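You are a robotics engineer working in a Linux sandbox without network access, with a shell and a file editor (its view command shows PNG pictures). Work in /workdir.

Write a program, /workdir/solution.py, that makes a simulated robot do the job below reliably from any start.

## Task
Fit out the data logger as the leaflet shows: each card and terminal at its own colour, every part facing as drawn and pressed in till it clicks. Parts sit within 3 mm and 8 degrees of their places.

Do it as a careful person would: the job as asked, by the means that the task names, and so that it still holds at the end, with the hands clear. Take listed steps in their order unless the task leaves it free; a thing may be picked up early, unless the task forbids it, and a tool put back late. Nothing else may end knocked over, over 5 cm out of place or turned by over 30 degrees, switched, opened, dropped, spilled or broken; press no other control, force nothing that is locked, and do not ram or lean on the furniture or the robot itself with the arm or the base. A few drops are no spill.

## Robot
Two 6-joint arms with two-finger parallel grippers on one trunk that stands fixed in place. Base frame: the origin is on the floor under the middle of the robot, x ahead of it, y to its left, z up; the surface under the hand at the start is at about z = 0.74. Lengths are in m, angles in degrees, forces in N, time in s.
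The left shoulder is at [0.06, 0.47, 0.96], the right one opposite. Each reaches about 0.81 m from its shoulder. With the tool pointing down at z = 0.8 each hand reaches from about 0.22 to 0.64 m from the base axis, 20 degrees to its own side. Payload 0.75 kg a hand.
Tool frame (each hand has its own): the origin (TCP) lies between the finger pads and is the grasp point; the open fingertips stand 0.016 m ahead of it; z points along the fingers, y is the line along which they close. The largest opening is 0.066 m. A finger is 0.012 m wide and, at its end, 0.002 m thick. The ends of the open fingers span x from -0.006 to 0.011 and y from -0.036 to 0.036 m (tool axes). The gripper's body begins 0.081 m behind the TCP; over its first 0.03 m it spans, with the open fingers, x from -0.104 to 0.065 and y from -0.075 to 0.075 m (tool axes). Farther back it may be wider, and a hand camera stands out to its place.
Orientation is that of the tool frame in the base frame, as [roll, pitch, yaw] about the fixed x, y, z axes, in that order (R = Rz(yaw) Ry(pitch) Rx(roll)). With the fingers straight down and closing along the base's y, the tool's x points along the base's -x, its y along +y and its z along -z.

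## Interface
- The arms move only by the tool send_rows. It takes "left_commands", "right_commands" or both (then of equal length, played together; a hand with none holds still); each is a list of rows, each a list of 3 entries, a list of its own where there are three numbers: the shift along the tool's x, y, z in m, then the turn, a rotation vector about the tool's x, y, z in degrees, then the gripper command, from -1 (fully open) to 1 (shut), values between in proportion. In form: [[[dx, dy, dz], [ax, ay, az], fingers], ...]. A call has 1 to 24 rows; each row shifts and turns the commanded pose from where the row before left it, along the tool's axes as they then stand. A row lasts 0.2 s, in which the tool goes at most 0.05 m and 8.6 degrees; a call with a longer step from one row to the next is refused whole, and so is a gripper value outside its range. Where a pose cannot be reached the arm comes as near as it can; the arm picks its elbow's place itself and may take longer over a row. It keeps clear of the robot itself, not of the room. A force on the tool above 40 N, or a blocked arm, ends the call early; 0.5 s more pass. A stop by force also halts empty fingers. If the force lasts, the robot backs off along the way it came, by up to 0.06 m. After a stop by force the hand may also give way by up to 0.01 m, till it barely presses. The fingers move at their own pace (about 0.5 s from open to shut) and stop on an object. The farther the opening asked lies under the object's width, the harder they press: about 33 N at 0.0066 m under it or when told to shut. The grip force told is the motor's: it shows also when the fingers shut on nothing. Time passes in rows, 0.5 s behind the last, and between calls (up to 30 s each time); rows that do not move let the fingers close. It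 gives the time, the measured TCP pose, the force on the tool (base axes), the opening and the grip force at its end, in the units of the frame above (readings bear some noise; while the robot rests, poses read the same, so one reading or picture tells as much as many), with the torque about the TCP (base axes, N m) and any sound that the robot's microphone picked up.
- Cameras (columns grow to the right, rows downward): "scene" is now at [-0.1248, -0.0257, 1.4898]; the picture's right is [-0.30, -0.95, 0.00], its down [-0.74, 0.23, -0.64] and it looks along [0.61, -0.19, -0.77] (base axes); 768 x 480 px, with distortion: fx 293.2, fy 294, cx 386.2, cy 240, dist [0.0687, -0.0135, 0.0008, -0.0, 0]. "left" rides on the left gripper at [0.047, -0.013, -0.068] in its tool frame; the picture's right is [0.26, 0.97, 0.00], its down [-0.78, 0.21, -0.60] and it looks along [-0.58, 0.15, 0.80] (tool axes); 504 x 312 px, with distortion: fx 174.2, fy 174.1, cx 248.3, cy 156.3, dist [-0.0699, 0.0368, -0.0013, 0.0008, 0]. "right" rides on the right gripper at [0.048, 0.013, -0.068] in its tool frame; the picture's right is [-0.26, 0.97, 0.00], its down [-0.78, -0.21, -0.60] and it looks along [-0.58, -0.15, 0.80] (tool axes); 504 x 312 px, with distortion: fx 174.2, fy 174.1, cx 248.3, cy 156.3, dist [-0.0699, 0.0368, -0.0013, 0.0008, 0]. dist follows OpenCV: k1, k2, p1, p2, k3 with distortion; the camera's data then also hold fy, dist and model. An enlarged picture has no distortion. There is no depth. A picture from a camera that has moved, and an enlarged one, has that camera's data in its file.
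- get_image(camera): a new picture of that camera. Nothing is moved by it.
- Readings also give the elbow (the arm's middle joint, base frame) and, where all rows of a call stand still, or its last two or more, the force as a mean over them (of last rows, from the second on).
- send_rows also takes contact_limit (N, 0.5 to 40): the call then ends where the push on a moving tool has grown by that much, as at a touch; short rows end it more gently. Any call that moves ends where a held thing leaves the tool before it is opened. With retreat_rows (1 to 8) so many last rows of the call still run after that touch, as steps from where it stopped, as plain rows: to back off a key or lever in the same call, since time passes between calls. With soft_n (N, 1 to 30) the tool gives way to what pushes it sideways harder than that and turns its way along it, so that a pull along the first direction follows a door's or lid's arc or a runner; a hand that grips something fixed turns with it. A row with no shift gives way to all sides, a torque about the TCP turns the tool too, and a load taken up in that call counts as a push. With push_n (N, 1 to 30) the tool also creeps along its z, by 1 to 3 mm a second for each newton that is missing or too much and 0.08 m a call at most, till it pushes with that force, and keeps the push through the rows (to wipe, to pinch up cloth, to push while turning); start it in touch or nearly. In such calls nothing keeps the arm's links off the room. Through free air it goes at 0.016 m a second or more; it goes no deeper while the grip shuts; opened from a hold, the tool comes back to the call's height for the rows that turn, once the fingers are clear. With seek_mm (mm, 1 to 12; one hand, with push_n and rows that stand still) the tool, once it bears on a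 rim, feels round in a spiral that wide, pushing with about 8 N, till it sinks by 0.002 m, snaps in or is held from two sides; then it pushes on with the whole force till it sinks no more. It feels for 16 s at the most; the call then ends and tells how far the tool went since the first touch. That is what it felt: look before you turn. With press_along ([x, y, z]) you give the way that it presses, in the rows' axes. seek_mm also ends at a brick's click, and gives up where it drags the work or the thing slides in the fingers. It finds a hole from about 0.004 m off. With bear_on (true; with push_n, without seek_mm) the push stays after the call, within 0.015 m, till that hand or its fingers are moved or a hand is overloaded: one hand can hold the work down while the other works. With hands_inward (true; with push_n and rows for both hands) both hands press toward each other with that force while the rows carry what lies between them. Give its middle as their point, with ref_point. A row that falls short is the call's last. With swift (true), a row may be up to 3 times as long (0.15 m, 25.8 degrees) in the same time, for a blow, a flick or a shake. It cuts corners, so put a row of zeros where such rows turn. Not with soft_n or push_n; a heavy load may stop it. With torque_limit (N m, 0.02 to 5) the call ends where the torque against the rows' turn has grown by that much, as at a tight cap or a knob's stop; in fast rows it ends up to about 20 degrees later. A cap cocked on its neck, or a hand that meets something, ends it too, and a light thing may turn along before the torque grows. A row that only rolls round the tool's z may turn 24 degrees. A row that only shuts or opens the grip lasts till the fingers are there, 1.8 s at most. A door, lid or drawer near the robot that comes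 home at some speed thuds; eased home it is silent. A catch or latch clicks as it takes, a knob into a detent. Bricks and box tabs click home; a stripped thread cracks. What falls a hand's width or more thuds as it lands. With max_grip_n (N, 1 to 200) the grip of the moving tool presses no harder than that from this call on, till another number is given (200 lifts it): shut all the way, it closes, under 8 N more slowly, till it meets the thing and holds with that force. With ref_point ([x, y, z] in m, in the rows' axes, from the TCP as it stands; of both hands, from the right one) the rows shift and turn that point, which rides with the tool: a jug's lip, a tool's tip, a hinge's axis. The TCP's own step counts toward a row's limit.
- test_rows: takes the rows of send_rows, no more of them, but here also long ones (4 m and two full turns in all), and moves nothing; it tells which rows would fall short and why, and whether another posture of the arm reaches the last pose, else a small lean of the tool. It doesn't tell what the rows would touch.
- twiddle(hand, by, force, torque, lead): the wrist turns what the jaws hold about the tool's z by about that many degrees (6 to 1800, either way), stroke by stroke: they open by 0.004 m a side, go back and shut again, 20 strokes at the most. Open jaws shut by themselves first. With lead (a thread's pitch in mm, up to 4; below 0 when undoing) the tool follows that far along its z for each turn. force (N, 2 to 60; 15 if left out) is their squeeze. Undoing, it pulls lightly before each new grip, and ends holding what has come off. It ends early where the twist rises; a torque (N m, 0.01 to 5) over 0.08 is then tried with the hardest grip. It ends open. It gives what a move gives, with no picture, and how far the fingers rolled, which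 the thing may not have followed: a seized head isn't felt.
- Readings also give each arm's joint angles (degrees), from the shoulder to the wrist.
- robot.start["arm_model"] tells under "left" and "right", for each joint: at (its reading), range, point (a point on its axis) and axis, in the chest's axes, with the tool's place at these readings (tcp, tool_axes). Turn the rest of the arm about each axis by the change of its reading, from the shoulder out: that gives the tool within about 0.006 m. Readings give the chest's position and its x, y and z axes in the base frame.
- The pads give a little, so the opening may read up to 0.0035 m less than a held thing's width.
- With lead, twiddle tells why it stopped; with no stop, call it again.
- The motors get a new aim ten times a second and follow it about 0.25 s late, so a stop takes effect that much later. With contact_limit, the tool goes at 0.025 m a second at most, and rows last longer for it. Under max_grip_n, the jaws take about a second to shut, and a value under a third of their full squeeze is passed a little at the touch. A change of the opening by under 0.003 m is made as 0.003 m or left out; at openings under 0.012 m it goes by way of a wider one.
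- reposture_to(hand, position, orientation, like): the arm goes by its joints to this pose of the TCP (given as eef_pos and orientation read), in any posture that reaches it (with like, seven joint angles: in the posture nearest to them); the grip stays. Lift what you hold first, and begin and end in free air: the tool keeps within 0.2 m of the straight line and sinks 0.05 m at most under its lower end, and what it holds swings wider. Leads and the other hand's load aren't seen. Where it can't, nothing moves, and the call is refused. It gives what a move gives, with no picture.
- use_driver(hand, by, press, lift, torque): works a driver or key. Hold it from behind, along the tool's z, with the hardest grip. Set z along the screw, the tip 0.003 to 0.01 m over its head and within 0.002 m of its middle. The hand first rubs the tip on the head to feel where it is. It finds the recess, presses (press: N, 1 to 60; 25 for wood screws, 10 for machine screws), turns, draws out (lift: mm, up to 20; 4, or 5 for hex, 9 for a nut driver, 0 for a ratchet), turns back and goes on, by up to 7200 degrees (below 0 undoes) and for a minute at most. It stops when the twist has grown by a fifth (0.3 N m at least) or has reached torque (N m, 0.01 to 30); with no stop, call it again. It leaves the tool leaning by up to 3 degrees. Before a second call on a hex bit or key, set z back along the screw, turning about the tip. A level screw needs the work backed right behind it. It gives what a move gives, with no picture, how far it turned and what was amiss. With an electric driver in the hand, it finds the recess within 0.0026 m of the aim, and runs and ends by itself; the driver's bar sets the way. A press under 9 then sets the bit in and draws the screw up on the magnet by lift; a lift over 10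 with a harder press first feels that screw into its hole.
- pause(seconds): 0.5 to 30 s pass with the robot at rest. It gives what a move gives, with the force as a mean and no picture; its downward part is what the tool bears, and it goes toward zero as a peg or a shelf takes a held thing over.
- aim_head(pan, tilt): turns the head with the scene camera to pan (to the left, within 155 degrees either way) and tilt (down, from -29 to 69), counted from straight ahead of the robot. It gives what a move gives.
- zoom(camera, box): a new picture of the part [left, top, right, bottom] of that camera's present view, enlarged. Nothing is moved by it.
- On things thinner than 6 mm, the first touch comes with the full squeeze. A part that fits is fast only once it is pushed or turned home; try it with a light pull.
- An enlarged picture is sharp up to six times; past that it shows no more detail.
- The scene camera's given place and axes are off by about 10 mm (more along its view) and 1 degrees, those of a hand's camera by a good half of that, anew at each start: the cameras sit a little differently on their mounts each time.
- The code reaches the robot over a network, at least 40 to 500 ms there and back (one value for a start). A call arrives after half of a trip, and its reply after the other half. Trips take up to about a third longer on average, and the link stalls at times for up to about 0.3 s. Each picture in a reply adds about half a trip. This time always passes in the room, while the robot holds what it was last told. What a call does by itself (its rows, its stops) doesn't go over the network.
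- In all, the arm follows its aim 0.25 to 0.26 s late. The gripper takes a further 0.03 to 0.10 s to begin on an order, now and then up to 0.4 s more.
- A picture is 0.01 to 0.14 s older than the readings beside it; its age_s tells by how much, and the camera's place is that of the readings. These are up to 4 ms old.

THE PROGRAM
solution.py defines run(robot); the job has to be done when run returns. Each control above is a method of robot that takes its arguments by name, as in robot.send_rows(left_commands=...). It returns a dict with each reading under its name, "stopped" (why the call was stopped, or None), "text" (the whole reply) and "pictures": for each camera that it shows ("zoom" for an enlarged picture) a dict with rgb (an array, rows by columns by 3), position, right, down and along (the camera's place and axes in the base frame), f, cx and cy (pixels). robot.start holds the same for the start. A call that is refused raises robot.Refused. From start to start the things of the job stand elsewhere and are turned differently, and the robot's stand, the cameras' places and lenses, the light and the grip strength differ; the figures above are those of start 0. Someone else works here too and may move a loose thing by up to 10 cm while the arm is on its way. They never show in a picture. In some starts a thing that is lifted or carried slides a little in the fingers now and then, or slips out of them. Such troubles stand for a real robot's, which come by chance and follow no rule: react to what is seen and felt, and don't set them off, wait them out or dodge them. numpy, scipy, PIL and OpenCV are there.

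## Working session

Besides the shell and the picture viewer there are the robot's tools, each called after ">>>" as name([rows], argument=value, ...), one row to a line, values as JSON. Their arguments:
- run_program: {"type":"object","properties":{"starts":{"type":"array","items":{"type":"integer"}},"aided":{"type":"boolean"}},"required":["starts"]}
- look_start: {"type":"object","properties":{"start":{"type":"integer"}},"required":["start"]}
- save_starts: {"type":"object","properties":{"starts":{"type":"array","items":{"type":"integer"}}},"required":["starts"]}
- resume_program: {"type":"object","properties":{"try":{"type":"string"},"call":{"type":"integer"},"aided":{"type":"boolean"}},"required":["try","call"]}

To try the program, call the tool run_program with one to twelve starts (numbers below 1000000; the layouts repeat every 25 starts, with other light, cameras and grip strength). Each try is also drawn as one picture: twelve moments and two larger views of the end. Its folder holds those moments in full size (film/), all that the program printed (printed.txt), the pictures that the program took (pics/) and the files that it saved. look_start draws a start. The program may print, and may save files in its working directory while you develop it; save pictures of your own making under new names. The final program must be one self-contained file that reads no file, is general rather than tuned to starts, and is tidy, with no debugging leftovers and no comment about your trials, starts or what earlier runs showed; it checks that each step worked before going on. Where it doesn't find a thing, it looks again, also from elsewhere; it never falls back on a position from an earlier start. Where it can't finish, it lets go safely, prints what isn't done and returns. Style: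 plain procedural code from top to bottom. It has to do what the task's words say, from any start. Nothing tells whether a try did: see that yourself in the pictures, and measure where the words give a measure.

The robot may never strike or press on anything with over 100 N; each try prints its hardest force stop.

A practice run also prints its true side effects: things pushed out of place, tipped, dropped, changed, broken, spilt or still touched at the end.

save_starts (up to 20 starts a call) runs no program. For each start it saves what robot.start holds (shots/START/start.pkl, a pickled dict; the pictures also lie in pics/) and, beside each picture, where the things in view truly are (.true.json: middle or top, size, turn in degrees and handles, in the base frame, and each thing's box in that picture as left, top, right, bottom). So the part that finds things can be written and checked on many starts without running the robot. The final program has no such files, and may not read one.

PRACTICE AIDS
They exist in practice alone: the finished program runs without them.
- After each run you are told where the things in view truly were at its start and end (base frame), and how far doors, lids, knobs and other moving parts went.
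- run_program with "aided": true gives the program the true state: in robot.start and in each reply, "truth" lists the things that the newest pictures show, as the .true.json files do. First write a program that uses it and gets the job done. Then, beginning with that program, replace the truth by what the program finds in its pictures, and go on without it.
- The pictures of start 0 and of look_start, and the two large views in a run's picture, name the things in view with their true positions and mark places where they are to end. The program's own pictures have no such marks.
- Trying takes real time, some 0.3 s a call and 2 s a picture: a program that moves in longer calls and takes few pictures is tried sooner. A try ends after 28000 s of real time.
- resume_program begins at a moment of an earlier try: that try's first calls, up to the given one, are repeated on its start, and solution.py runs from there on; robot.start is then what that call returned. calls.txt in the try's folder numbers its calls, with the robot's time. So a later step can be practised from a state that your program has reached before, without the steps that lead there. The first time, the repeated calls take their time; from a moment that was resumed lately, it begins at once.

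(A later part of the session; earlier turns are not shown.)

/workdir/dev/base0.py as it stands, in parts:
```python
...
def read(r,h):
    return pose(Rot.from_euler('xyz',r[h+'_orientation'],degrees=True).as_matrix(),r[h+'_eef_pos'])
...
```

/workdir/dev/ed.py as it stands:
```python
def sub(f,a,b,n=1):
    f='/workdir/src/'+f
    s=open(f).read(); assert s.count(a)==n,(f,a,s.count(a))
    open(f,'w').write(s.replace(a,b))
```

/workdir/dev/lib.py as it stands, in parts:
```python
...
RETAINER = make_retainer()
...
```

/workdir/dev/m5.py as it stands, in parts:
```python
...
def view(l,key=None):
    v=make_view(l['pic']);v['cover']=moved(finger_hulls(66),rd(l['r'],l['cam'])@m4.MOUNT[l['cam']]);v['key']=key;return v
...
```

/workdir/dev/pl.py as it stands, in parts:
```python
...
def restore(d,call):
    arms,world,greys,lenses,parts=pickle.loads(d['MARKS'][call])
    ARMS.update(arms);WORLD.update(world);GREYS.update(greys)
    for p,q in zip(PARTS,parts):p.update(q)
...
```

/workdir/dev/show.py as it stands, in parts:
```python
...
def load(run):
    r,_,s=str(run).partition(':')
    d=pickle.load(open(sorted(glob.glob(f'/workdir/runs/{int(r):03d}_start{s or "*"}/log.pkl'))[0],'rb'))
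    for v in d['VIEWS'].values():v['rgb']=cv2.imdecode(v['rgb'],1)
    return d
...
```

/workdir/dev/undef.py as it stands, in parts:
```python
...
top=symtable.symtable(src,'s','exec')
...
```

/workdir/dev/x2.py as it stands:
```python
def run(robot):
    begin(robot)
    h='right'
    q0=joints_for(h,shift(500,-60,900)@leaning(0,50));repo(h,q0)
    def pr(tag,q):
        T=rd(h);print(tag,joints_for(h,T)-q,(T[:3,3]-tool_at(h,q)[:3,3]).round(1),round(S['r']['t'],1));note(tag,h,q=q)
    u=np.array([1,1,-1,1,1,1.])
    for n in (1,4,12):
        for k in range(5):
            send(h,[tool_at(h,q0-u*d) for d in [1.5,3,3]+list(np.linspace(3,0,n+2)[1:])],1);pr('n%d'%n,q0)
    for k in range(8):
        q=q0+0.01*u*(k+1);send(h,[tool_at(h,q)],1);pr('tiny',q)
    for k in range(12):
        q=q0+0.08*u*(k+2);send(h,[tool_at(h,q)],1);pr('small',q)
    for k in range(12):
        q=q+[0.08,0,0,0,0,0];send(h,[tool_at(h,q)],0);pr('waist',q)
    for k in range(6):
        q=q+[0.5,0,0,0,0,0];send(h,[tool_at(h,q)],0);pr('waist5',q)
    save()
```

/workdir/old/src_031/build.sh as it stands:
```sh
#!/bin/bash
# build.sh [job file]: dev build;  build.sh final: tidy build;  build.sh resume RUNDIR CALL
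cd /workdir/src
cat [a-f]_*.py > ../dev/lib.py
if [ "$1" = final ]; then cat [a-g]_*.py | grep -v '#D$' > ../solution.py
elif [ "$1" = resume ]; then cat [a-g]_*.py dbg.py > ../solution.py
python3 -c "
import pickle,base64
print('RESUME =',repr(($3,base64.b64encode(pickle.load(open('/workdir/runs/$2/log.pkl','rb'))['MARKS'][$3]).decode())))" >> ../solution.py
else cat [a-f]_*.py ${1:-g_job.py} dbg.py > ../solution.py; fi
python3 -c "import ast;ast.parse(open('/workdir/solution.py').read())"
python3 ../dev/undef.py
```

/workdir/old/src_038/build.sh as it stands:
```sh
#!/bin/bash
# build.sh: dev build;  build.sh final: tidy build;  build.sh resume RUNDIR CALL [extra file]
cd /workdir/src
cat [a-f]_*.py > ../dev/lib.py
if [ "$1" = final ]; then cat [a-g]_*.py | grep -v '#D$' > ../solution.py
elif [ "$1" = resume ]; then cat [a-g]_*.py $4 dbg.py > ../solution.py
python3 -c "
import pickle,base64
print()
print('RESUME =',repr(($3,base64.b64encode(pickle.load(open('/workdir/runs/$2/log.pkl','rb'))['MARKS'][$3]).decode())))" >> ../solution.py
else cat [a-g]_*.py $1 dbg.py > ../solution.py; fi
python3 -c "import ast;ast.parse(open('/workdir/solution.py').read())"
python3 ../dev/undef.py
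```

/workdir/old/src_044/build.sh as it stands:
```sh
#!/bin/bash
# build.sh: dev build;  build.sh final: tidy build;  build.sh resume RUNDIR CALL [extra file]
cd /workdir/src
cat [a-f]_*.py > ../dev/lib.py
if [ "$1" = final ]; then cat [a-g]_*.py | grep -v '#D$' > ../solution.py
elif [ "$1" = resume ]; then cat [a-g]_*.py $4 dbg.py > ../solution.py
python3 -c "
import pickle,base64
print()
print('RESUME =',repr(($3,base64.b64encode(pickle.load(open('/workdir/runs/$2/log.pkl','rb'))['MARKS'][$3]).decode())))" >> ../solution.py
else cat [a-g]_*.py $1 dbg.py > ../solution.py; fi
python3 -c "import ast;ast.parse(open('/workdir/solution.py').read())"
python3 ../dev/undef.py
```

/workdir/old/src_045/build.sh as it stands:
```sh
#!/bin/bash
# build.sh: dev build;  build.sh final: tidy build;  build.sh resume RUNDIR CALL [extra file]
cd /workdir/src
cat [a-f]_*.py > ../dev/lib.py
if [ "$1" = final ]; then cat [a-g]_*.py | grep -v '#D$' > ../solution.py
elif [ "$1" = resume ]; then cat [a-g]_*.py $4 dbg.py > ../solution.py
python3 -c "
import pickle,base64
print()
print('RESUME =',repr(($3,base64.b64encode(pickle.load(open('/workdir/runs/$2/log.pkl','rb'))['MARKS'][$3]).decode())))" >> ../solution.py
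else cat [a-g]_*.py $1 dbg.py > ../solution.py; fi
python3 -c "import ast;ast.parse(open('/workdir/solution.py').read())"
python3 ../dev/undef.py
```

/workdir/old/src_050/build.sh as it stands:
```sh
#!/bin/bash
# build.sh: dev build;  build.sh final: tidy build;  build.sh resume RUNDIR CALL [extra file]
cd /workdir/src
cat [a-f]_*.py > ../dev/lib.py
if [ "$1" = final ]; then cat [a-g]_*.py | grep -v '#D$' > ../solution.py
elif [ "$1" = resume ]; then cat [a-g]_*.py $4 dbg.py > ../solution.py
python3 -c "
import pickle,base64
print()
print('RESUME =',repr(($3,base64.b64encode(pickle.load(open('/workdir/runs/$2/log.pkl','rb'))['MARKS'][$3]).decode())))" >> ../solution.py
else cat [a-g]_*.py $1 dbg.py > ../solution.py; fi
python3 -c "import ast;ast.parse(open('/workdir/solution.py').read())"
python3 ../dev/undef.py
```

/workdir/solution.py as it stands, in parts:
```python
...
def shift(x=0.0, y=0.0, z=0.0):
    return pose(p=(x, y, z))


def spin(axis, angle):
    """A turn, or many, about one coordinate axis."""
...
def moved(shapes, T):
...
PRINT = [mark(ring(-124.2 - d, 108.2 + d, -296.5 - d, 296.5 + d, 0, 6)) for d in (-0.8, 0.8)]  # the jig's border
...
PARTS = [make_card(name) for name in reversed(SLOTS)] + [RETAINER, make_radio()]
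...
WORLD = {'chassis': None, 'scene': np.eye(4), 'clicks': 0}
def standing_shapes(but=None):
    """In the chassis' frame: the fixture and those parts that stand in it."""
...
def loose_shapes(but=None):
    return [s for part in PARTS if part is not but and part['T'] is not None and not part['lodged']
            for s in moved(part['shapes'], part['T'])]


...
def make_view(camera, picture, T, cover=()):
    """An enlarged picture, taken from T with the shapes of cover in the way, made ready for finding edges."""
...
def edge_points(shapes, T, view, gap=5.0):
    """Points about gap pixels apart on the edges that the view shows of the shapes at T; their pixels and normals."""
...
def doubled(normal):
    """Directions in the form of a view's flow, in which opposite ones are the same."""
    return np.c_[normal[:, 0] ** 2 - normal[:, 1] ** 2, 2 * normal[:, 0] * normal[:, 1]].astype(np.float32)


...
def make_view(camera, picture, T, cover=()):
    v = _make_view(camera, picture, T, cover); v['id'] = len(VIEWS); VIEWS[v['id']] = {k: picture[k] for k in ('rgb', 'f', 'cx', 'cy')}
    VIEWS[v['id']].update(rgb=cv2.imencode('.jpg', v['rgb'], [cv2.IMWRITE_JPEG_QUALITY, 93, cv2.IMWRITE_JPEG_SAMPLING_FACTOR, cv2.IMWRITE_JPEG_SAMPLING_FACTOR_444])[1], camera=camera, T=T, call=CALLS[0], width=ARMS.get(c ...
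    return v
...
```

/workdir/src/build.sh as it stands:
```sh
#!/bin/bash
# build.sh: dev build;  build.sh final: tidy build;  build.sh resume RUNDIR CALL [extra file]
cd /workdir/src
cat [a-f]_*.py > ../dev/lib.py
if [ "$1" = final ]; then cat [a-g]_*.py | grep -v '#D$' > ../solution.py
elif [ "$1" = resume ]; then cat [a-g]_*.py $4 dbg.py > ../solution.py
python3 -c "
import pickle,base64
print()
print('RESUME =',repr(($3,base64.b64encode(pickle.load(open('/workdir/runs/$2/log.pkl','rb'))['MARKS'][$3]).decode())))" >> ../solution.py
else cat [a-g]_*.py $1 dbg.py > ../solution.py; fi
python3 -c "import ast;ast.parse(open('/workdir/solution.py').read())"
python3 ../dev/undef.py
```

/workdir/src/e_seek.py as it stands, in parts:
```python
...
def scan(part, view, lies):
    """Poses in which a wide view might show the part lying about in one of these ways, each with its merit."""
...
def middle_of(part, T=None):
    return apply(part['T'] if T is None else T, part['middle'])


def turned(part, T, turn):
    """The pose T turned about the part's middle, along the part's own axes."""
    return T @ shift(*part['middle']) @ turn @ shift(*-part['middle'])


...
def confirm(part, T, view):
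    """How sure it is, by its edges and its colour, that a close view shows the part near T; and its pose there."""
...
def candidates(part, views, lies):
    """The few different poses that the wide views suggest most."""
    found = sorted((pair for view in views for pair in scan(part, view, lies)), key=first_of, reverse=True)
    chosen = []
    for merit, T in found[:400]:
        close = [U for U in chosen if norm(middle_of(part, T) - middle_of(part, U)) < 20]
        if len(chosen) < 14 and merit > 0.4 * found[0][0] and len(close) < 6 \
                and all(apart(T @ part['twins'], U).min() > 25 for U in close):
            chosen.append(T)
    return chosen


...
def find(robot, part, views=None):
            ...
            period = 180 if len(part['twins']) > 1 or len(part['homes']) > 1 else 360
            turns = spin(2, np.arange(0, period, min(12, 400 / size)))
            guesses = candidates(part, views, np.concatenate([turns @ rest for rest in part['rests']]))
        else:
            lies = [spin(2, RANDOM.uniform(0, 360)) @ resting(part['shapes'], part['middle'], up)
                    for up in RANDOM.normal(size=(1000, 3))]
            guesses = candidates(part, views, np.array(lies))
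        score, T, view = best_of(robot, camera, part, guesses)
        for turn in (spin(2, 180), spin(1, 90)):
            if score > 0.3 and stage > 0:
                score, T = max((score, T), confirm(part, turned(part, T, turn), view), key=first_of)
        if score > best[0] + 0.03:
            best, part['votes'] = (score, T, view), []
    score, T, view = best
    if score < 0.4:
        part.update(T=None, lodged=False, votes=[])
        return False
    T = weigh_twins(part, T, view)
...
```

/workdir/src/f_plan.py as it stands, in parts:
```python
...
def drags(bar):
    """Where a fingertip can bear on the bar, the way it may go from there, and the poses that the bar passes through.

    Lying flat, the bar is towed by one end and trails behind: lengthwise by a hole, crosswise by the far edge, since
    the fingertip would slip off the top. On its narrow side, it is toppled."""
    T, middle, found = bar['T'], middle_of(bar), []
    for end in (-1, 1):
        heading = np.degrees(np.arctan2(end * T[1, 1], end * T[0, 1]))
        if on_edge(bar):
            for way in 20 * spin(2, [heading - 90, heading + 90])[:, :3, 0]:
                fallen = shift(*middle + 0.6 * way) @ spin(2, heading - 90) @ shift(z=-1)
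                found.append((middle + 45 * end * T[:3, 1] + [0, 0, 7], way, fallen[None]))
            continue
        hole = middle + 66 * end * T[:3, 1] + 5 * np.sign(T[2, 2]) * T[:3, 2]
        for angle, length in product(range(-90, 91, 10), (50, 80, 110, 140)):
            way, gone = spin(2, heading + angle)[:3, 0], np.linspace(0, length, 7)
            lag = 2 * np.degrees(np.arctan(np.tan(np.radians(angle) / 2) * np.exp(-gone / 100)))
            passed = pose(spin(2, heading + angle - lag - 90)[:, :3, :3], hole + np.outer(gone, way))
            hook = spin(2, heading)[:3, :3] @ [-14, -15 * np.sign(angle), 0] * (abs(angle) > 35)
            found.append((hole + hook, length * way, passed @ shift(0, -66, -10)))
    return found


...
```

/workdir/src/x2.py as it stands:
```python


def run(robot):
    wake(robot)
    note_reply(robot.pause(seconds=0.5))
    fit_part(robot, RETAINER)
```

View /workdir/v/s.png

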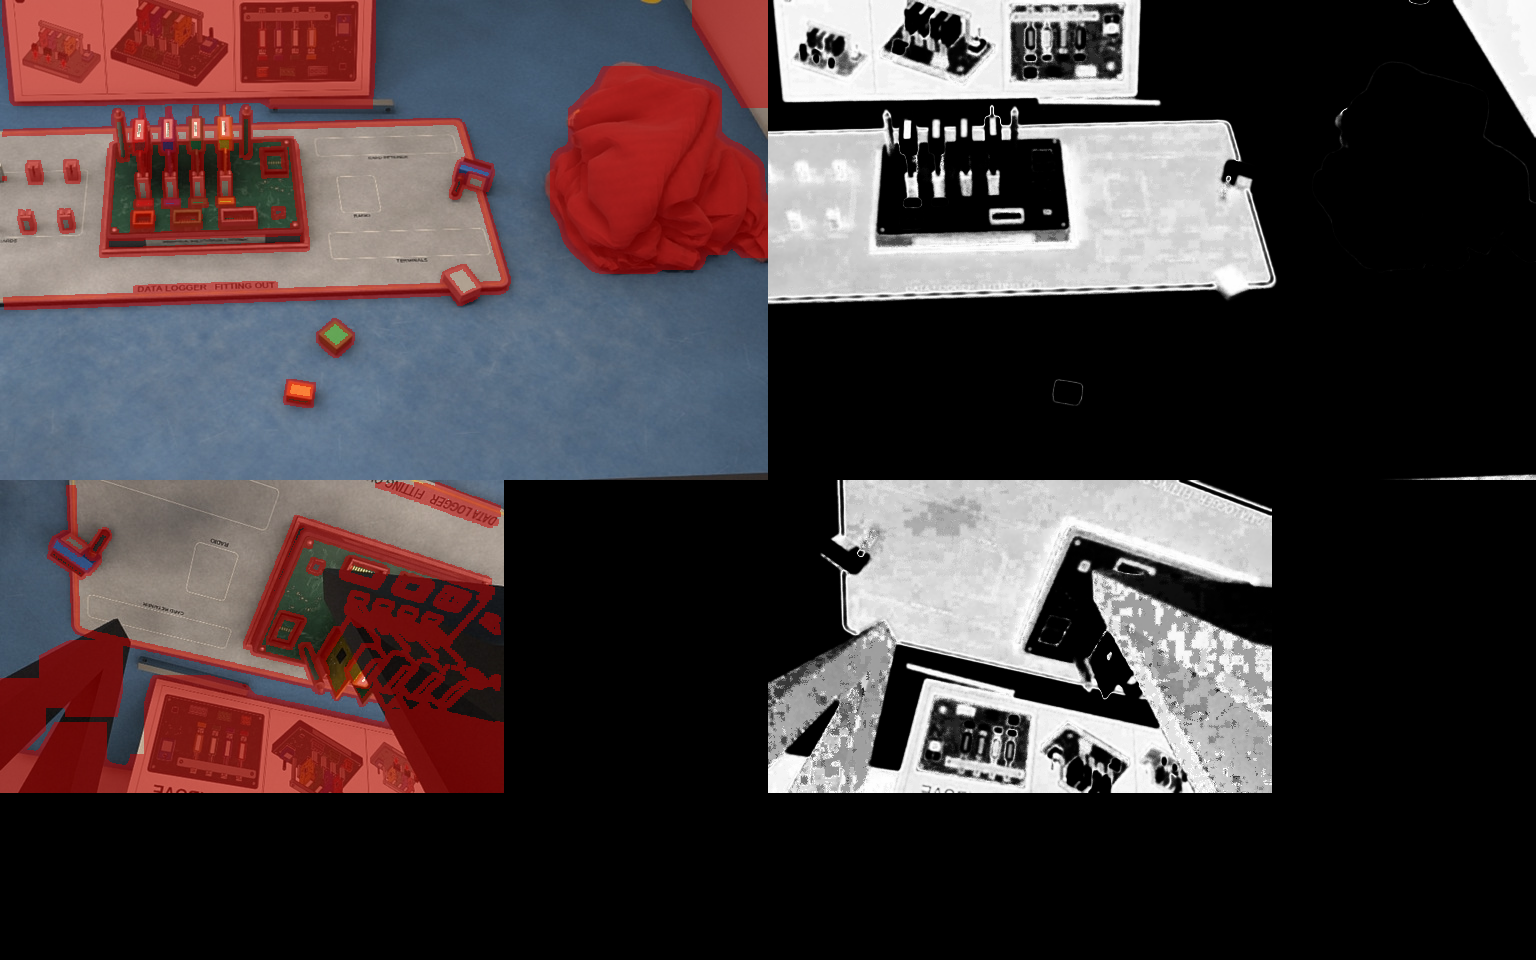

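```bash
cd /workdir; for s in 70 95 120 80 130 155 180; do echo "== $s"; grep -E "^  drag [0-9]|found card retainer|tow 20|plan card ret|held thing left|width" runs/050_start$s/printed.txt | cut -c1-110 | head -16; done
```

```text
== 70
  found card retainer 0.53 [ 653.2 -148.8  750.9] [-176.  -12.   33.] False inf
  drag 4.8 [633. -99. 758.] [50.  6.  0.] [ 0.61  0.61 -0.5 ]
    tow 20.0 [17.8  6.5 -0. ] [-5.6 -2.9  5.4]
  found card retainer 0.7 [ 671.7 -145.7  747.8] [ -2.  -0. -13.] False inf
  drag 1.0 [ 674. -200.  755.] [-77. -23.   0.] [ 0.48  0.13 -0.87]
    tow 20.0 [-13.3  -1.6   1.2] [20.2  8.4  0.6]
  found card retainer 0.59 [ 654.3 -146.8  745.5] [   1.    0. -180.] False inf
  drag 6.7 [ 655. -213.  750.] [  20. -108.    0.] [ 0.56 -0.32 -0.77]
    tow 20.0 [-0.1 -0.7 -0.7] [3.8 6.9 8.9]
  found card retainer 0.74 [ 682.5 -259.2  746.3] [ -0.  -1. 177.] False inf
  plan card retainer 16.7 5.2 (0, -20) [330.  60. 740.]
  found card retainer 0.77 [328.8  59.7 745.7] [  -1.    0. -180.] False inf
  plan card retainer 6.0 2.5 (0, 0) home
== 95
  found card retainer 0.42 [ 642.  -143.9  754.2] [ -4. 100.   3.] False inf
  drag 4.7 [ 645. -189.  762.] [-20.  -2.   0.] [ 0.35  0.61 -0.71]
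    tow 20.0 [-14.8  -2.8  -1.9] [11.   3.2  3.1]
  found card retainer 0.61 [ 651.1 -142.4  750.6] [  -1.    7. -176.] False inf
  drag 4.1 [633. -92. 761.] [50.  3.  0.] [ 0.61  0.61 -0.5 ]
    tow 20.0 [17.2  2.6 -2.7] [-11.5  -7.6  11.8]
  found card retainer 0.75 [ 687.9 -146.   745.4] [ 0. -0. -3.] False inf
  drag 4.1 [ 685. -212.  750.] [-27. -42.   0.] [ 0.43  0.25 -0.87]
    tow 20.0 [-10.9  -5.6  -0.8] [12.7  6.3  5.5]
  found card retainer 0.75 [ 669.  -185.6  746. ] [ -1.  -1. 163.] False inf
  plan card retainer 15.9 3.9 (0, -10) [330.  60. 740.]
  found card retainer 0.75 [330.7  62.8 745.4] [  1.  -0. 180.] False inf
  plan card retainer 6.0 2.7 (0, 0) home
  found card retainer 0.77 [574.8  30.5 837. ] [ -1.  -0. 180.] True inf
== 120
  found card retainer 0.42 [ 620.3 -146.2  759.3] [ -1. -41.   4.] False inf
  found card retainer 0.43 [ 630.3 -148.3  751.9] [ -2. -42.   3.] False inf
  drag 0.9 [ 644. -200.  759.] [-107.  -23.    0.] [ 0.5   0.   -0.87]
  found card retainer 0.43 [ 629.8 -147.5  752.2] [ -2. -42.   3.] False inf
  drag 0.9 [ 643. -199.  759.] [-108.  -23.    0.] [ 0.5   0.   -0.87]
  found card retainer 0.42 [ 629.5 -147.4  752.5] [ -2. -42.   3.] False inf
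  found card retainer 0.61 [ 628.9 -144.7  751.1] [ -31.    2. -169.] False inf
  drag 4.4 [609. -95. 759.] [50.  7.  0.] [ 0.61  0.61 -0.5 ]
    tow 20.0 [19.1  4.2 -0.9] [-4.  -3.6  5.9]
  found card retainer 0.7 [ 650.8 -144.3  748.2] [ -2.  -1. -14.] False inf
  plan card retainer 17.3 4.8 (0, -10) [330.  60. 740.]
  found card retainer 0.81 [333.4  62.8 745.4] [ 0. -0.  0.] False inf
  plan card retainer 6.0 2.2 (0, 0) home
== 80
  found card retainer 0.69 [ 669.3 -261.5  750.2] [ -22.    1. -169.] False inf
  found card retainer 0.69 [ 670.9 -261.9  749.7] [ -22.    2. -169.] False inf
  drag 1.0 [ 679. -208.  757.] [-109.  -18.    0.] [ 0.5   0.   -0.87]
  found card retainer 0.78 [ 748.1 -301.8  745.7] [ 0. -0.  9.] False inf
  drag 10.5 [ 755. -248.  751.] [-49.  -8.   0.] [ 0.66  0.38 -0.64]
    tow 20.0 [-16.3  -4.    0.2] [9.2 2.  2.8]
  found card retainer 0.78 [ 698.2 -312.5  745.7] [   0.    1. -168.] False inf
  plan card retainer 17.7 6.3 (0, 20) [330. -60. 740.]
  found card retainer 0.73 [331.9 -62.7 745.7] [ 0.  0. -1.] False inf
  plan card retainer 6.7 1.9 (0, 0) home
  found card retainer 0.69 [592.6 -17.6 834.6] [ 0. -1.  0.] True inf
== 130
  found card retainer 0.71 [ 665.6 -290.6  750.1] [ -22.    2. -170.] False inf
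  found card retainer 0.7 [ 666.8 -290.9  749.8] [ -22.    2. -170.] False inf
  drag 1.0 [ 676. -237.  757.] [-109.  -16.    0.] [ 0.5   0.   -0.87]
    tow 20.0 [-9.5 -5.3  6. ] [13.4  6.2  6.5]
  found card retainer 0.76 [ 564.8 -304.5  753.8] [   0.   -1. -167.] False inf
  plan card retainer 11.1 0.0 (0, 0) [330. -60. 740.]
  found card retainer 0.75 [330.9 -61.  746.1] [  1.  -1. 180.] False inf
  plan card retainer 6.2 1.8 (0, 0) home
== 155
  found card retainer 0.67 [ 668.  -270.5  749.8] [ -22.    2. -169.] False inf
  found card retainer 0.67 [ 669.1 -270.6  749.6] [ -23.    2. -169.] False inf
  drag 1.0 [ 677. -217.  757.] [-109.  -17.    0.] [ 0.5   0.   -0.87]
    tow 20.0 [-10.9  -2.9   7.4] [11.   4.2  6.2]
  found card retainer 0.67 [ 567.9 -285.2  753.6] [-0. -0. 13.] False inf
  plan card retainer 11.1 0.0 (0, 0) [330. -60. 740.]
  found card retainer 0.75 [329.5 -59.9 745.3] [ 0. -1. -0.] False inf
  plan card retainer 6.1 1.8 (0, 0) home
== 180
  found card retainer 0.69 [ 668.1 -268.5  750.1] [ -22.    1. -170.] False inf
  found card retainer 0.68 [ 669.6 -268.9  749.5] [ -22.    2. -170.] False inf
  drag 1.0 [ 678. -215.  757.] [-109.  -17.    0.] [ 0.5   0.   -0.87]
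    tow 20.0 [-11.4  -4.8   6.5] [8.9 4.4 8.5]
  found card retainer 0.73 [ 562.9 -284.2  753.8] [   1.   -1. -174.] False inf
  plan card retainer 11.4 0.1 (0, 0) [330. -60. 740.]
  found card retainer 0.74 [329.9 -61.9 745.6] [ 0.  1. -1.] False inf
  plan card retainer 6.2 2.8 (0, 0) home
  width 0.0
```

```bash
cd /workdir/src; PYTHONPATH=../dev python3 - <<'E'
from ed import sub
sub('f_plan.py', """    Lying flat, the bar is towed by one end and trails behind: lengthwise by a hole, crosswise by the far edge, since
    the fingertip would slip off the top. On its narrow side, it is toppled.\"\"\"""",
"""    Lying flat, the bar is towed by one end and trails behind: lengthwise by a hole, or crosswise toward the robot by
    its far edge, since the fingertip would slip off the top. On its narrow side, it is toppled.\"\"\"""")
sub('f_plan.py', """            hook = spin(2, heading)[:3, :3] @ [-14, -15 * np.sign(angle), 0] * (abs(angle) > 35)
            found.append((hole + hook, length * way, passed @ shift(0, -66, -10)))""",
"""            hook = spin(2, heading)[:3, :3] @ [-14, -15 * np.sign(angle), 0] * (abs(angle) > 35)
            if way[0] < 0 or not hook.any():
                found.append((hole + hook, length * way, passed @ shift(0, -66, -10)))""")
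sub('e_seek.py', '''    """The few different poses that the wide views suggest most."""
    found = sorted((pair for view in views for pair in scan(part, view, lies)), key=first_of, reverse=True)
    chosen = []
''', '''    """The few different poses that the wide views suggest most. Those near the part's last place count for more."""
    found = [pair for view in views for pair in scan(part, view, lies)]
    if part['T'] is not None:
        found = [(merit * (1 + np.exp(-(norm(middle_of(part, T) - middle_of(part)) / 40) ** 2)), T) for merit, T in found]
    found, chosen = sorted(found, key=first_of, reverse=True), []
''')
E
./build.sh; cd ../dev; cat > sb2.py <<'E'
from pl import *
import solution as S
S.locate=S._locate
R=PARTS[4]
def PV(d,k,part):
    v=d['VIEWS'][k];view=S.make_view(v['camera'],v,v['T'])
    others = moved(standing_shapes(part) + PRINT, WORLD['chassis']) + loose_shapes(part)
    _, uv, normal = edge_points(others, np.eye(4), view, 1.5)
    return dict(view, cover=view['cover'] + others[1:], known=cKDTree(np.c_[uv, 2 * doubled(normal)]))
def roll(T): 
    u=T[:3,2]*np.sign(T[2,2]);return np.degrees(np.arctan2(u[0],u[2])).round()
for run in ('050:70','050:95','050:120','050:145','050:80','050:155'):
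    d=load(run);call=sorted(d['MARKS'])[0];restore(d,call)
    # the close view used at waking
    ls=[l for l in d['LOG'] if l['by']=='confirm' and l['part']=='card retainer' and d['VIEWS'][l['views'][0]['id']]['call']<call]
    l=min(ls,key=lambda l:norm(middle_of(R,l['r']['T'])-middle_of(R)));v=PV(d,l['views'][0]['id'],R)
    T0=R['T'];t=time.time();out=[]
    for a in range(0,180,30):
        s,T=confirm(R,turned(R,T0,spin(1,a)),v);out.append(f'{s:.2f}@{roll(T):.0f}')
    print(run,roll(T0),out,round(time.time()-t,1))
E
python3 sb2.py
```

```text
unused globals ['make_card', 'make_terminal']Traceback (most recent call last):
  File "/workdir/dev/sb2.py", line 16, in <module>
    l=min(ls,key=lambda l:norm(middle_of(R,l['r']['T'])-middle_of(R)));v=PV(d,l['views'][0]['id'],R)
  File "/workdir/dev/sb2.py", line 16, in <lambda>
    l=min(ls,key=lambda l:norm(middle_of(R,l['r']['T'])-middle_of(R)));v=PV(d,l['views'][0]['id'],R)
                                                        ~~~~~~~~~^^^
  File "/workdir/solution.py", line 1066, in middle_of
    return apply(part['T'] if T is None else T, part['middle'])
  File "/workdir/solution.py", line 53, in apply
    moved_points = P @ np.swapaxes(T[..., :3, :3], -1, -2)
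                                   ~^^^^^^^^^^^^^
TypeError: 'NoneType' object is not subscriptable
```

```bash
cd /workdir/dev; python3 - <<'E'
s=open('sb2.py').read()
a=s.index("for run in")
s=s[:a]+'''for run in ('050:70','050:95','050:120','050:145','050:80','050:155'):
    d=load(run);marks=sorted(d['MARKS']);txt=open(f'/workdir/runs/050_start{run[4:]}/printed.txt').read()
    call=int(txt.split('== card retainer\\n-- call ')[1].split()[0]);restore(d,call);nxt=marks[marks.index(call)+1]
    want=np.array([640,-148,752] if int(run[4:])%25==20 else [665,-268,750])
    ls=[l for l in d['LOG'] if l['by']=='confirm' and l['part']=='card retainer' and call<=d['VIEWS'][l['views'][0]['id']]['call']<nxt and norm(middle_of(R,l['r']['T'])-want)<35]
    l=max(ls,key=lambda l:l['r']['score']);v=PV(d,l['views'][0]['id'],R)
    T0=l['r']['T'];t=time.time();out=[]
    for a in range(0,180,30):
        s,T=confirm(R,turned(R,T0,spin(1,a)),v);out.append(f'{s:.2f}@{roll(T):.0f}')
    print(run,roll(T0),out,round(time.time()-t,1))
'''
open('sb2.py','w').write(s)
E
python3 sb2.py
```

```text
050:70 21.0 ['0.59@21', '0.47@-9', '0.43@-40', '0.39@-70', '0.45@-80', '0.44@51'] 1.6
050:95 -42.0 ['0.43@-42', '0.46@-12', '0.53@19', '0.44@47', '0.42@-80', '0.39@-73'] 1.5
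050:120 -43.0 ['0.44@-43', '0.40@-13', '0.42@19', '0.37@47', '0.31@68', '0.39@-74'] 1.5
050:145 21.0 ['0.63@21', '0.46@-9', '0.45@-39', '0.25@-48', '0.42@-80', '0.52@51'] 1.5
050:80 15.0 ['0.67@15', '0.37@-15', '0.36@-44', '0.42@87', '0.41@86', '0.45@45'] 1.5
050:155 15.0 ['0.66@15', '0.36@-30', '0.13@-45', '0.38@88', '0.38@87', '0.39@45'] 1.6
```

```bash
cd /workdir/src; PYTHONPATH=../dev python3 - <<'E'
from ed import sub
sub('e_seek.py', """        for turn in (spin(2, 180), spin(1, 90)):
""", """        rolls = [90, 60, -60, 30, -30, 15, -15] if part is RETAINER and score < 0.6 else [90]  # it may lean on an edge
        for turn in (spin(2, 180), *spin(1, rolls)):
""")
sub('e_seek.py', """    if part['T'] is not None:
        found = [(merit * (1 + np.exp(-(norm(middle_of(part, T) - middle_of(part)) / 40) ** 2)), T) for merit, T in found]
""", """    if part['T'] is not None:
        last = middle_of(part)
        found = [(merit * (1 + np.exp(-(norm(middle_of(part, T) - last) / 40) ** 2)), T) for merit, T in found]
""")
E
./build.sh resume 050_start145 395 x2.py
```

```text
unused globals ['make_card', 'make_terminal']
```

>>> resume_program(try="050_start145", call=395)

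```text
start 145: the program ran to its end; ended at 948 s after 235 calls; force stops 0; side effects: none; picture: runs/052_start145/film.png
truly, at the start (base frame, m): power card middle [0.543, 0.187, 0.785], turned -90.0 degrees; processor card middle [0.543, 0.267, 0.785], turned -90.0 degrees; input card middle [0.543, 0.147, 0.785], turned -90.0 degrees; memory card middle [0.543, 0.227, 0.785], turned -90.0 degrees; card retainer middle [0.657, -0.15, 0.752], turned 100.0 degrees; radio module middle [0.544, -0.279, 0.76], turned -42.0 degrees; two way terminal middle [0.307, -0.077, 0.746], turned -13.0 degrees; three way terminal middle [0.364, -0.116, 0.746], turned 131.0 degrees; four way terminal middle [0.416, -0.245, 0.754], turned 23.0 degrees; logger chassis middle [0.543, 0.005, 0.793], turned -90.0 degrees; logger assembly jig middle [0.535, 0.005, 0.755], turned -90.0 degrees; red work t-shirt middle [0.527, -0.462, 0.784], its own corners (two of the hem, then the upper outer ends) [[0.433, -0.47, 0.743], [0.537, -0.444, 0.742], [0.446, -0.587, 0.752], [0.459, -0.403, 0.741]], the middle of its top edge [0.636, -0.494, 0.744], 12% lying open
truly, at the end (base frame, m): power card middle [0.564, 0.066, 0.807], turned -90.0 degrees; processor card middle [0.564, 0.038, 0.807], turned -90.0 degrees; input card middle [0.564, 0.01, 0.807], turned -90.0 degrees; memory card middle [0.564, -0.018, 0.807], turned -90.0 degrees; card retainer middle [0.588, 0.024, 0.836], turned 90.0 degrees; radio module middle [0.544, -0.28, 0.76], turned -42.0 degrees; two way terminal middle [0.307, -0.077, 0.746], turned -13.0 degrees; three way terminal middle [0.364, -0.116, 0.746], turned 131.0 degrees; four way terminal middle [0.416, -0.245,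 0.754], turned 23.0 degrees; red work t-shirt middle [0.527, -0.462, 0.784], its own corners (two of the hem, then the upper outer ends) [[0.433, -0.47, 0.743], [0.537, -0.444, 0.742], [0.446, -0.587, 0.752], [0.459, -0.403, 0.741]], the middle of its top edge [0.636, -0.494, 0.744], 12% lying open
                                                                                                                                                                                                                                                                                                                                                                                                                                                                                                                                                                                                                                                                                                                                                                                                                                                                                                                                                                                                                                                                                                                                                                                                                                                                                                                                                                                                                                                                                                                                                                                                                                                                                                                                                                                                                                                                                                                                                                                                                                                                                                                                                                                   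                                                                                                                                                                                                                                                                                         .
cpu 96 pictures 48 calls 630 not done ['radio module', 'two way terminal', 'three way terminal', 'four way terminal']
```

```bash
cd /workdir; grep -E "^  drag [0-9]|found card retainer|tow 20|plan card ret|held thing left|width|heard|turn |slid|-- call" runs/052_start145/printed.txt | grep -v "    slide" | cut -c1-130
```

```text
-- call 396 cpu 1
  found card retainer 0.69 [ 667.6 -151.7  747.7] [ 2. 90. -2.] False inf
  drag 20.5 [ 666. -197.  754.] [-20.   1.   0.] [ 0.71  0.   -0.71]
    tow 20.0 [-20.9   0.1 -10.5] [14.7  7.4 -0.6]
-- call 425 cpu 29
  found card retainer 0.68 [ 668.1 -151.8  747.4] [126.  -4. 126.] False inf
  drag 20.5 [ 666. -197.  754.] [-20.   1.   0.] [ 0.71  0.   -0.71]
    tow 20.0 [-19.9  -1.5 -11.1] [8.4 5.3 1.8]
-- call 455 cpu 57
  found card retainer 0.69 [ 668.8 -151.6  748. ] [-126.    1.  126.] False inf
  drag 20.5 [ 667. -197.  754.] [-20.   1.   0.] [ 0.71  0.   -0.71]
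    tow 20.0 [-21.2   0.2 -11.3] [ 7.8  5.  -0.9]
-- call 482 cpu 86
  found card retainer 0.73 [ 661.8 -151.5  745.3] [ -0.   0. 179.] False inf
  drag 6.7 [ 661. -218.  750.] [ 13. -79.   0.] [ 0.5   0.   -0.87]
    tow 20.0 [-0.2 -0.8 -0.4] [5.9 6.5 7.6]
-- call 518 cpu 88
  found card retainer 0.75 [ 668.8 -226.4  745.3] [   1.    0. -175.] False inf
  plan card retainer 16.7 6.0 (0, -20) [330.  60. 740.]
-- call 560 cpu 90
  found card retainer 0.78 [329.4  61.1 745.2] [  0.   0. 180.] False inf
  plan card retainer 5.3 1.6 (0, 0) home
  heard snap
  slid -1.1 of -11.7 effort 10.6 [-3.3  2.2 11.7] [0.2 0.3]
```

```bash
cd /workdir/src; ./build.sh; cp -r /workdir/src /workdir/old/src_053
```

```text
unused globals ['make_card', 'make_terminal']
```

>>> run_program(starts=[65,66,67,68,69,71,72,73,74,75,76,170])

```text
start 65: the program ran to its end; ended at 1248 s after 1028 calls; force stops 0; side effects: none; picture: runs/053_start65/film.png
truly, at the start (base frame, m): power card middle [0.543, 0.187, 0.785], turned -90.0 degrees; processor card middle [0.543, 0.267, 0.785], turned -90.0 degrees; input card middle [0.543, 0.147, 0.785], turned -90.0 degrees; memory card middle [0.543, 0.227, 0.785], turned -90.0 degrees; card retainer middle [0.583, -0.233, 0.753], turned -35.0 degrees; radio module middle [0.553, -0.122, 0.76], turned -109.0 degrees; two way terminal middle [0.398, -0.227, 0.747], turned -32.0 degrees; three way terminal middle [0.354, -0.033, 0.746], turned 132.0 degrees; four way terminal middle [0.478, -0.274, 0.754], turned 8.0 degrees; logger chassis middle [0.543, 0.005, 0.793], turned -90.0 degrees; logger assembly jig middle [0.535, 0.005, 0.755], turned -90.0 degrees; red work t-shirt middle [0.527, -0.462, 0.784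], its own corners (two of the hem, then the upper outer ends) [[0.434, -0.47, 0.743], [0.537, -0.444, 0.742], [0.446, -0.587, 0.752], [0.459, -0.403, 0.741]], the middle of its top edge [0.636, -0.493, 0.744], 12% lying open
truly, at the end (base frame, m): power card middle [0.564, 0.066, 0.807], turned -90.0 degrees; processor card middle [0.564, 0.038, 0.807], turned -90.0 degrees; input card middle [0.564, 0.01, 0.807], turned -90.0 degrees; memory card middle [0.564, -0.018, 0.807], turned -90.0 degrees; card retainer middle [0.588, 0.024, 0.836], turned 90.0 degrees; radio module middle [0.572, -0.072, 0.795], turned -90.0 degrees; two way terminal middle [0.494, 0.066, 0.782], turned -90.0 degrees; three way terminal middle [0.494, 0.022, 0.782], turned -90.0 degrees; four way terminal middle [0.494, -0.03, 0.782], turned -90.0 degrees; red work t-shirt middle [0.527, -0.462, 0.784], its own corners (two of the hem, then the upper outer ends) [[0.434, -0.47, 0.743], [0.537, -0.444, 0.742], [0.446, -0.587, 0.752], [0.459, -0.403, 0.741]], the middle of its top edge [0.636, -0.493, 0.744], 12% lying open
                                                                                                                                                                                                                                                                                                                                                                                                                                                                                                                                                                                                                                                                                                                                                                                                                                                                                                                                                                                                                                                                                                                                                                                                                                                                                                                      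                                                                                                                                                                                                                                                                                                                                                                                                                                                                                                                                                                                                                                                                                                                                                                                                                                                                                                                                                                                                                                                                                                                                                                                                                                .
cpu 149 pictures 175 calls 1028 not done []

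start 66: the program ran to its end; ended at 1827 s after 1219 calls; force stops 0; side effects: none; picture: runs/053_start66/film.png
truly, at the start (base frame, m): power card middle [0.543, 0.187, 0.785], turned -90.0 degrees; processor card middle [0.543, 0.267, 0.785], turned -90.0 degrees; input card middle [0.543, 0.147, 0.785], turned -90.0 degrees; memory card middle [0.543, 0.227, 0.785], turned -90.0 degrees; card retainer middle [0.598, -0.219, 0.753], turned 170.0 degrees; radio module middle [0.643, -0.09, 0.76], turned 172.0 degrees; two way terminal middle [0.398, -0.13, 0.746], turned 34.0 degrees; three way terminal middle [0.356, -0.028, 0.746], turned -76.0 degrees; four way terminal middle [0.272, -0.182, 0.746], turned 123.0 degrees; logger chassis middle [0.543, 0.005, 0.793], turned -90.0 degrees; logger assembly jig middle [0.535, 0.005, 0.755], turned -90.0 degrees
truly, at the end (base frame, m): power card middle [0.563, 0.067, 0.807], turned -90.0 degrees; processor card middle [0.563, 0.039, 0.807], turned -90.0 degrees; input card middle [0.563, 0.011, 0.807], turned -90.0 degrees; memory card middle [0.563, -0.017, 0.807], turned -91.0 degrees; card retainer middle [0.587, 0.025, 0.836], turned -90.0 degrees; radio module middle [0.571, -0.071, 0.795], turned -90.0 degrees; two way terminal middle [0.493, 0.067, 0.782], turned -90.0 degrees; three way terminal middle [0.493, 0.023, 0.782], turned -90.0 degrees; four way terminal middle [0.493, -0.029, 0.782], turned -90.0 degrees; red work t-shirt middle [0.527, -0.462, 0.784], its own corners (two of the hem, then the upper outer ends) [[0.434, -0.47, 0.743], [0.537, -0.444, 0.742], [0.446, -0.587, 0.752], [0.459, -0.403, 0.741]], the middle of its top edge [0.636, -0.493, 0.744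], 12% lying open
                                                                                                                                                                                                                                                                                                                                                                                                                                                                                                                                                                                                                                                                                                                                                                                                                                                                                                                                                                                                                                                                                                                                                                                                                                                                                                                                                                                                                                                                                                                                                                                                                                                                                                                                                                                                                                                                                                                                                                                                                                                                                                                                                                                                                                                                                                                                                                                                                                                                              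                                                                        .
cpu 201 pictures 226 calls 1219 not done []

start 67: the program ran to its end; ended at 1425 s after 1074 calls; force stops 0; side effects: none; picture: runs/053_start67/film.png
truly, at the start (base frame, m): power card middle [0.543, 0.187, 0.785], turned -90.0 degrees; processor card middle [0.543, 0.267, 0.785], turned -90.0 degrees; input card middle [0.543, 0.147, 0.785], turned -90.0 degrees; memory card middle [0.543, 0.227, 0.785], turned -90.0 degrees; card retainer middle [0.538, -0.301, 0.752], turned 150.0 degrees; radio module middle [0.585, -0.21, 0.76], turned 139.0 degrees; two way terminal middle [0.314, -0.09, 0.746], turned 26.0 degrees; three way terminal middle [0.376, -0.047, 0.746], turned -109.0 degrees; four way terminal middle [0.43, -0.236, 0.754], turned -14.0 degrees; logger chassis middle [0.543, 0.005, 0.793], turned -90.0 degrees; logger assembly jig middle [0.535, 0.005, 0.755], turned -90.0 degrees; red work t-shirt middle [0.527, -0.462, 0.784], its own corners (two of the hem, then the upper outer ends) [[0.433, -0.47, 0.743], [0.537, -0.444, 0.742], [0.446, -0.587, 0.752], [0.459, -0.403, 0.741]], the middle of its top edge [0.636, -0.494, 0.744], 12% lying open
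truly, at the end (base frame, m): power card middle [0.565, 0.066, 0.807], turned -89.0 degrees; processor card middle [0.565, 0.037, 0.807], turned -90.0 degrees; input card middle [0.565, 0.009, 0.807], turned -90.0 degrees; memory card middle [0.565, -0.019, 0.808], turned -90.0 degrees; card retainer middle [0.588, 0.024, 0.836], turned -90.0 degrees; radio module middle [0.572, -0.072, 0.795], turned -90.0 degrees; two way terminal middle [0.494, 0.066, 0.782], turned -90.0 degrees; three way terminal middle [0.494, 0.022, 0.782], turned -90.0 degrees; four way terminal middle [0.494, -0.03, 0.782], turned -90.0 degrees; red work t-shirt middle [0.527, -0.462, 0.784], its own corners (two of the hem, then the upper outer ends) [[0.433, -0.47, 0.743], [0.537, -0.444, 0.742], [0.446, -0.587, 0.752], [0.459, -0.403, 0.741]], the middle of its top edge [0.636, -0.494, 0.744], 12% lying open
                                                                                                                                                                                                                                                                                                                                                                                                                                                                                                                                                                                                                                                                                                                                                                                                                                                                                                                                                                                                                                                                                                                                                                                                                                                                                                                                                                                                                                                                                                                                                      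                                                                                                                                                                                                                                                                                                                                                                                                                                                                                                                                                                                                                                                                                                                                                                                                                                                                                                                                                                                                .
cpu 147 pictures 184 calls 1074 not done []

start 68: the program ran to its end; ended at 1300 s after 897 calls; force stops 0; side effects: none; picture: runs/053_start68/film.png
truly, at the start (base frame, m): power card middle [0.543, 0.187, 0.785], turned -90.0 degrees; processor card middle [0.543, 0.267, 0.785], turned -90.0 degrees; input card middle [0.543, 0.147, 0.785], turned -90.0 degrees; memory card middle [0.543, 0.227, 0.785], turned -90.0 degrees; card retainer middle [0.597, -0.291, 0.753], turned 168.0 degrees; radio module middle [0.608, -0.151, 0.76], turned 42.0 degrees; two way terminal middle [0.454, -0.221, 0.754], turned -4.0 degrees; three way terminal middle [0.369, -0.151, 0.746], turned 92.0 degrees; four way terminal middle [0.432, -0.269, 0.754], turned 116.0 degrees; logger chassis middle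 [0.543, 0.005, 0.793], turned -90.0 degrees; logger assembly jig middle [0.535, 0.005, 0.755], turned -90.0 degrees; red work t-shirt middle [0.527, -0.462, 0.784], its own corners (two of the hem, then the upper outer ends) [[0.433, -0.47, 0.743], [0.537, -0.444, 0.742], [0.446, -0.587, 0.752], [0.459, -0.403, 0.741]], the middle of its top edge [0.636, -0.494, 0.744], 12% lying open
truly, at the end (base frame, m): power card middle [0.564, 0.066, 0.807], turned -90.0 degrees; processor card middle [0.564, 0.038, 0.807], turned -90.0 degrees; input card middle [0.564, 0.01, 0.808], turned -90.0 degrees; memory card middle [0.564, -0.018, 0.808], turned -90.0 degrees; card retainer middle [0.588, 0.024, 0.836], turned -90.0 degrees; radio module middle [0.572, -0.072, 0.795], turned -89.0 degrees; two way terminal middle [0.494, 0.066, 0.782], turned -90.0 degrees; three way terminal middle [0.494, 0.022, 0.782], turned -90.0 degrees; four way terminal middle [0.494, -0.03, 0.782], turned -91.0 degrees; red work t-shirt middle [0.527, -0.462, 0.784], its own corners (two of the hem, then the upper outer ends) [[0.433, -0.47, 0.743], [0.537, -0.444, 0.742], [0.446, -0.587, 0.752], [0.459, -0.403, 0.741]], the middle of its top edge [0.636, -0.494, 0.744], 12% lying open
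                                                                                                                                                                                                                                                                                                                                                                                                                                                                                                                                                                                                                                                                                                                                                                                                                                                                                                                                                                                                                                                                                                                                                                                                                                                                                                                                                                                                                                                                                                                                                                                                                                                                                                                                                                                                                                                                                                                                                                                                                                                                                                                                                                                                                                                                                                                                                                                                                                                                                                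                                                       .
cpu 138 pictures 155 calls 897 not done []

start 69: the program ran to its end; ended at 1609 s after 996 calls; force stops 0; side effects: none; picture: runs/053_start69/film.png
truly, at the start (base frame, m): power card middle [0.543, 0.187, 0.785], turned -90.0 degrees; processor card middle [0.543, 0.267, 0.785], turned -90.0 degrees; input card middle [0.543, 0.147, 0.785], turned -90.0 degrees; memory card middle [0.543, 0.227, 0.785], turned -90.0 degrees; card retainer middle [0.555, -0.19, 0.753], turned 71.0 degrees; radio module middle [0.406, 0.13, 0.757], turned 180.0 degrees; two way terminal middle [0.502, -0.2, 0.754], turned 130.0 degrees; three way terminal middle [0.428, -0.168, 0.754], turned 41.0 degrees; four way terminal middle [0.425, -0.241, 0.754], turned -144.0 degrees; logger chassis middle [0.543, 0.005, 0.793], turned -90.0 degrees; logger assembly jig middle [0.535, 0.005, 0.755], turned -90.0 degrees
truly, at the end (base frame, m): power card middle [0.564, 0.067, 0.807], turned -90.0 degrees; processor card middle [0.564, 0.038, 0.807], turned -90.0 degrees; input card middle [0.564, 0.009, 0.807], turned -90.0 degrees; memory card middle [0.564, -0.018, 0.807], turned -90.0 degrees; card retainer middle [0.588, 0.024, 0.836], turned -90.0 degrees; radio module middle [0.572, -0.072, 0.795], turned -90.0 degrees; two way terminal middle [0.494, 0.066, 0.782], turned -90.0 degrees; three way terminal middle [0.494, 0.022, 0.782], turned -90.0 degrees; four way terminal middle [0.494, -0.03, 0.782], turned -90.0 degrees; red work t-shirt middle [0.527, -0.462, 0.784], its own corners (two of the hem, then the upper outer ends) [[0.433, -0.47, 0.743], [0.537, -0.444, 0.742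], [0.446, -0.587, 0.752], [0.459, -0.403, 0.741]], the middle of its top edge [0.636, -0.494, 0.744], 12% lying open
                                                                                                                                                                                                                                                                                                                                                                                                                                                                                                                                                                                                                                                                                                                                                                                                                                                                                                                                                                                                                                                                                                                                                                                                                                                                                                                                                                                                                                                                                                                                                                                                                                                                                                                                                                                                                                                                                                                                                                                                                                                                                                                                                                                                                                                                                                                                                                          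                                                                                                                                                                             .
cpu 171 pictures 169 calls 996 not done []

start 71: the program ran to its end; ended at 1348 s after 960 calls; force stops 0; side effects: none; picture: runs/053_start71/film.png
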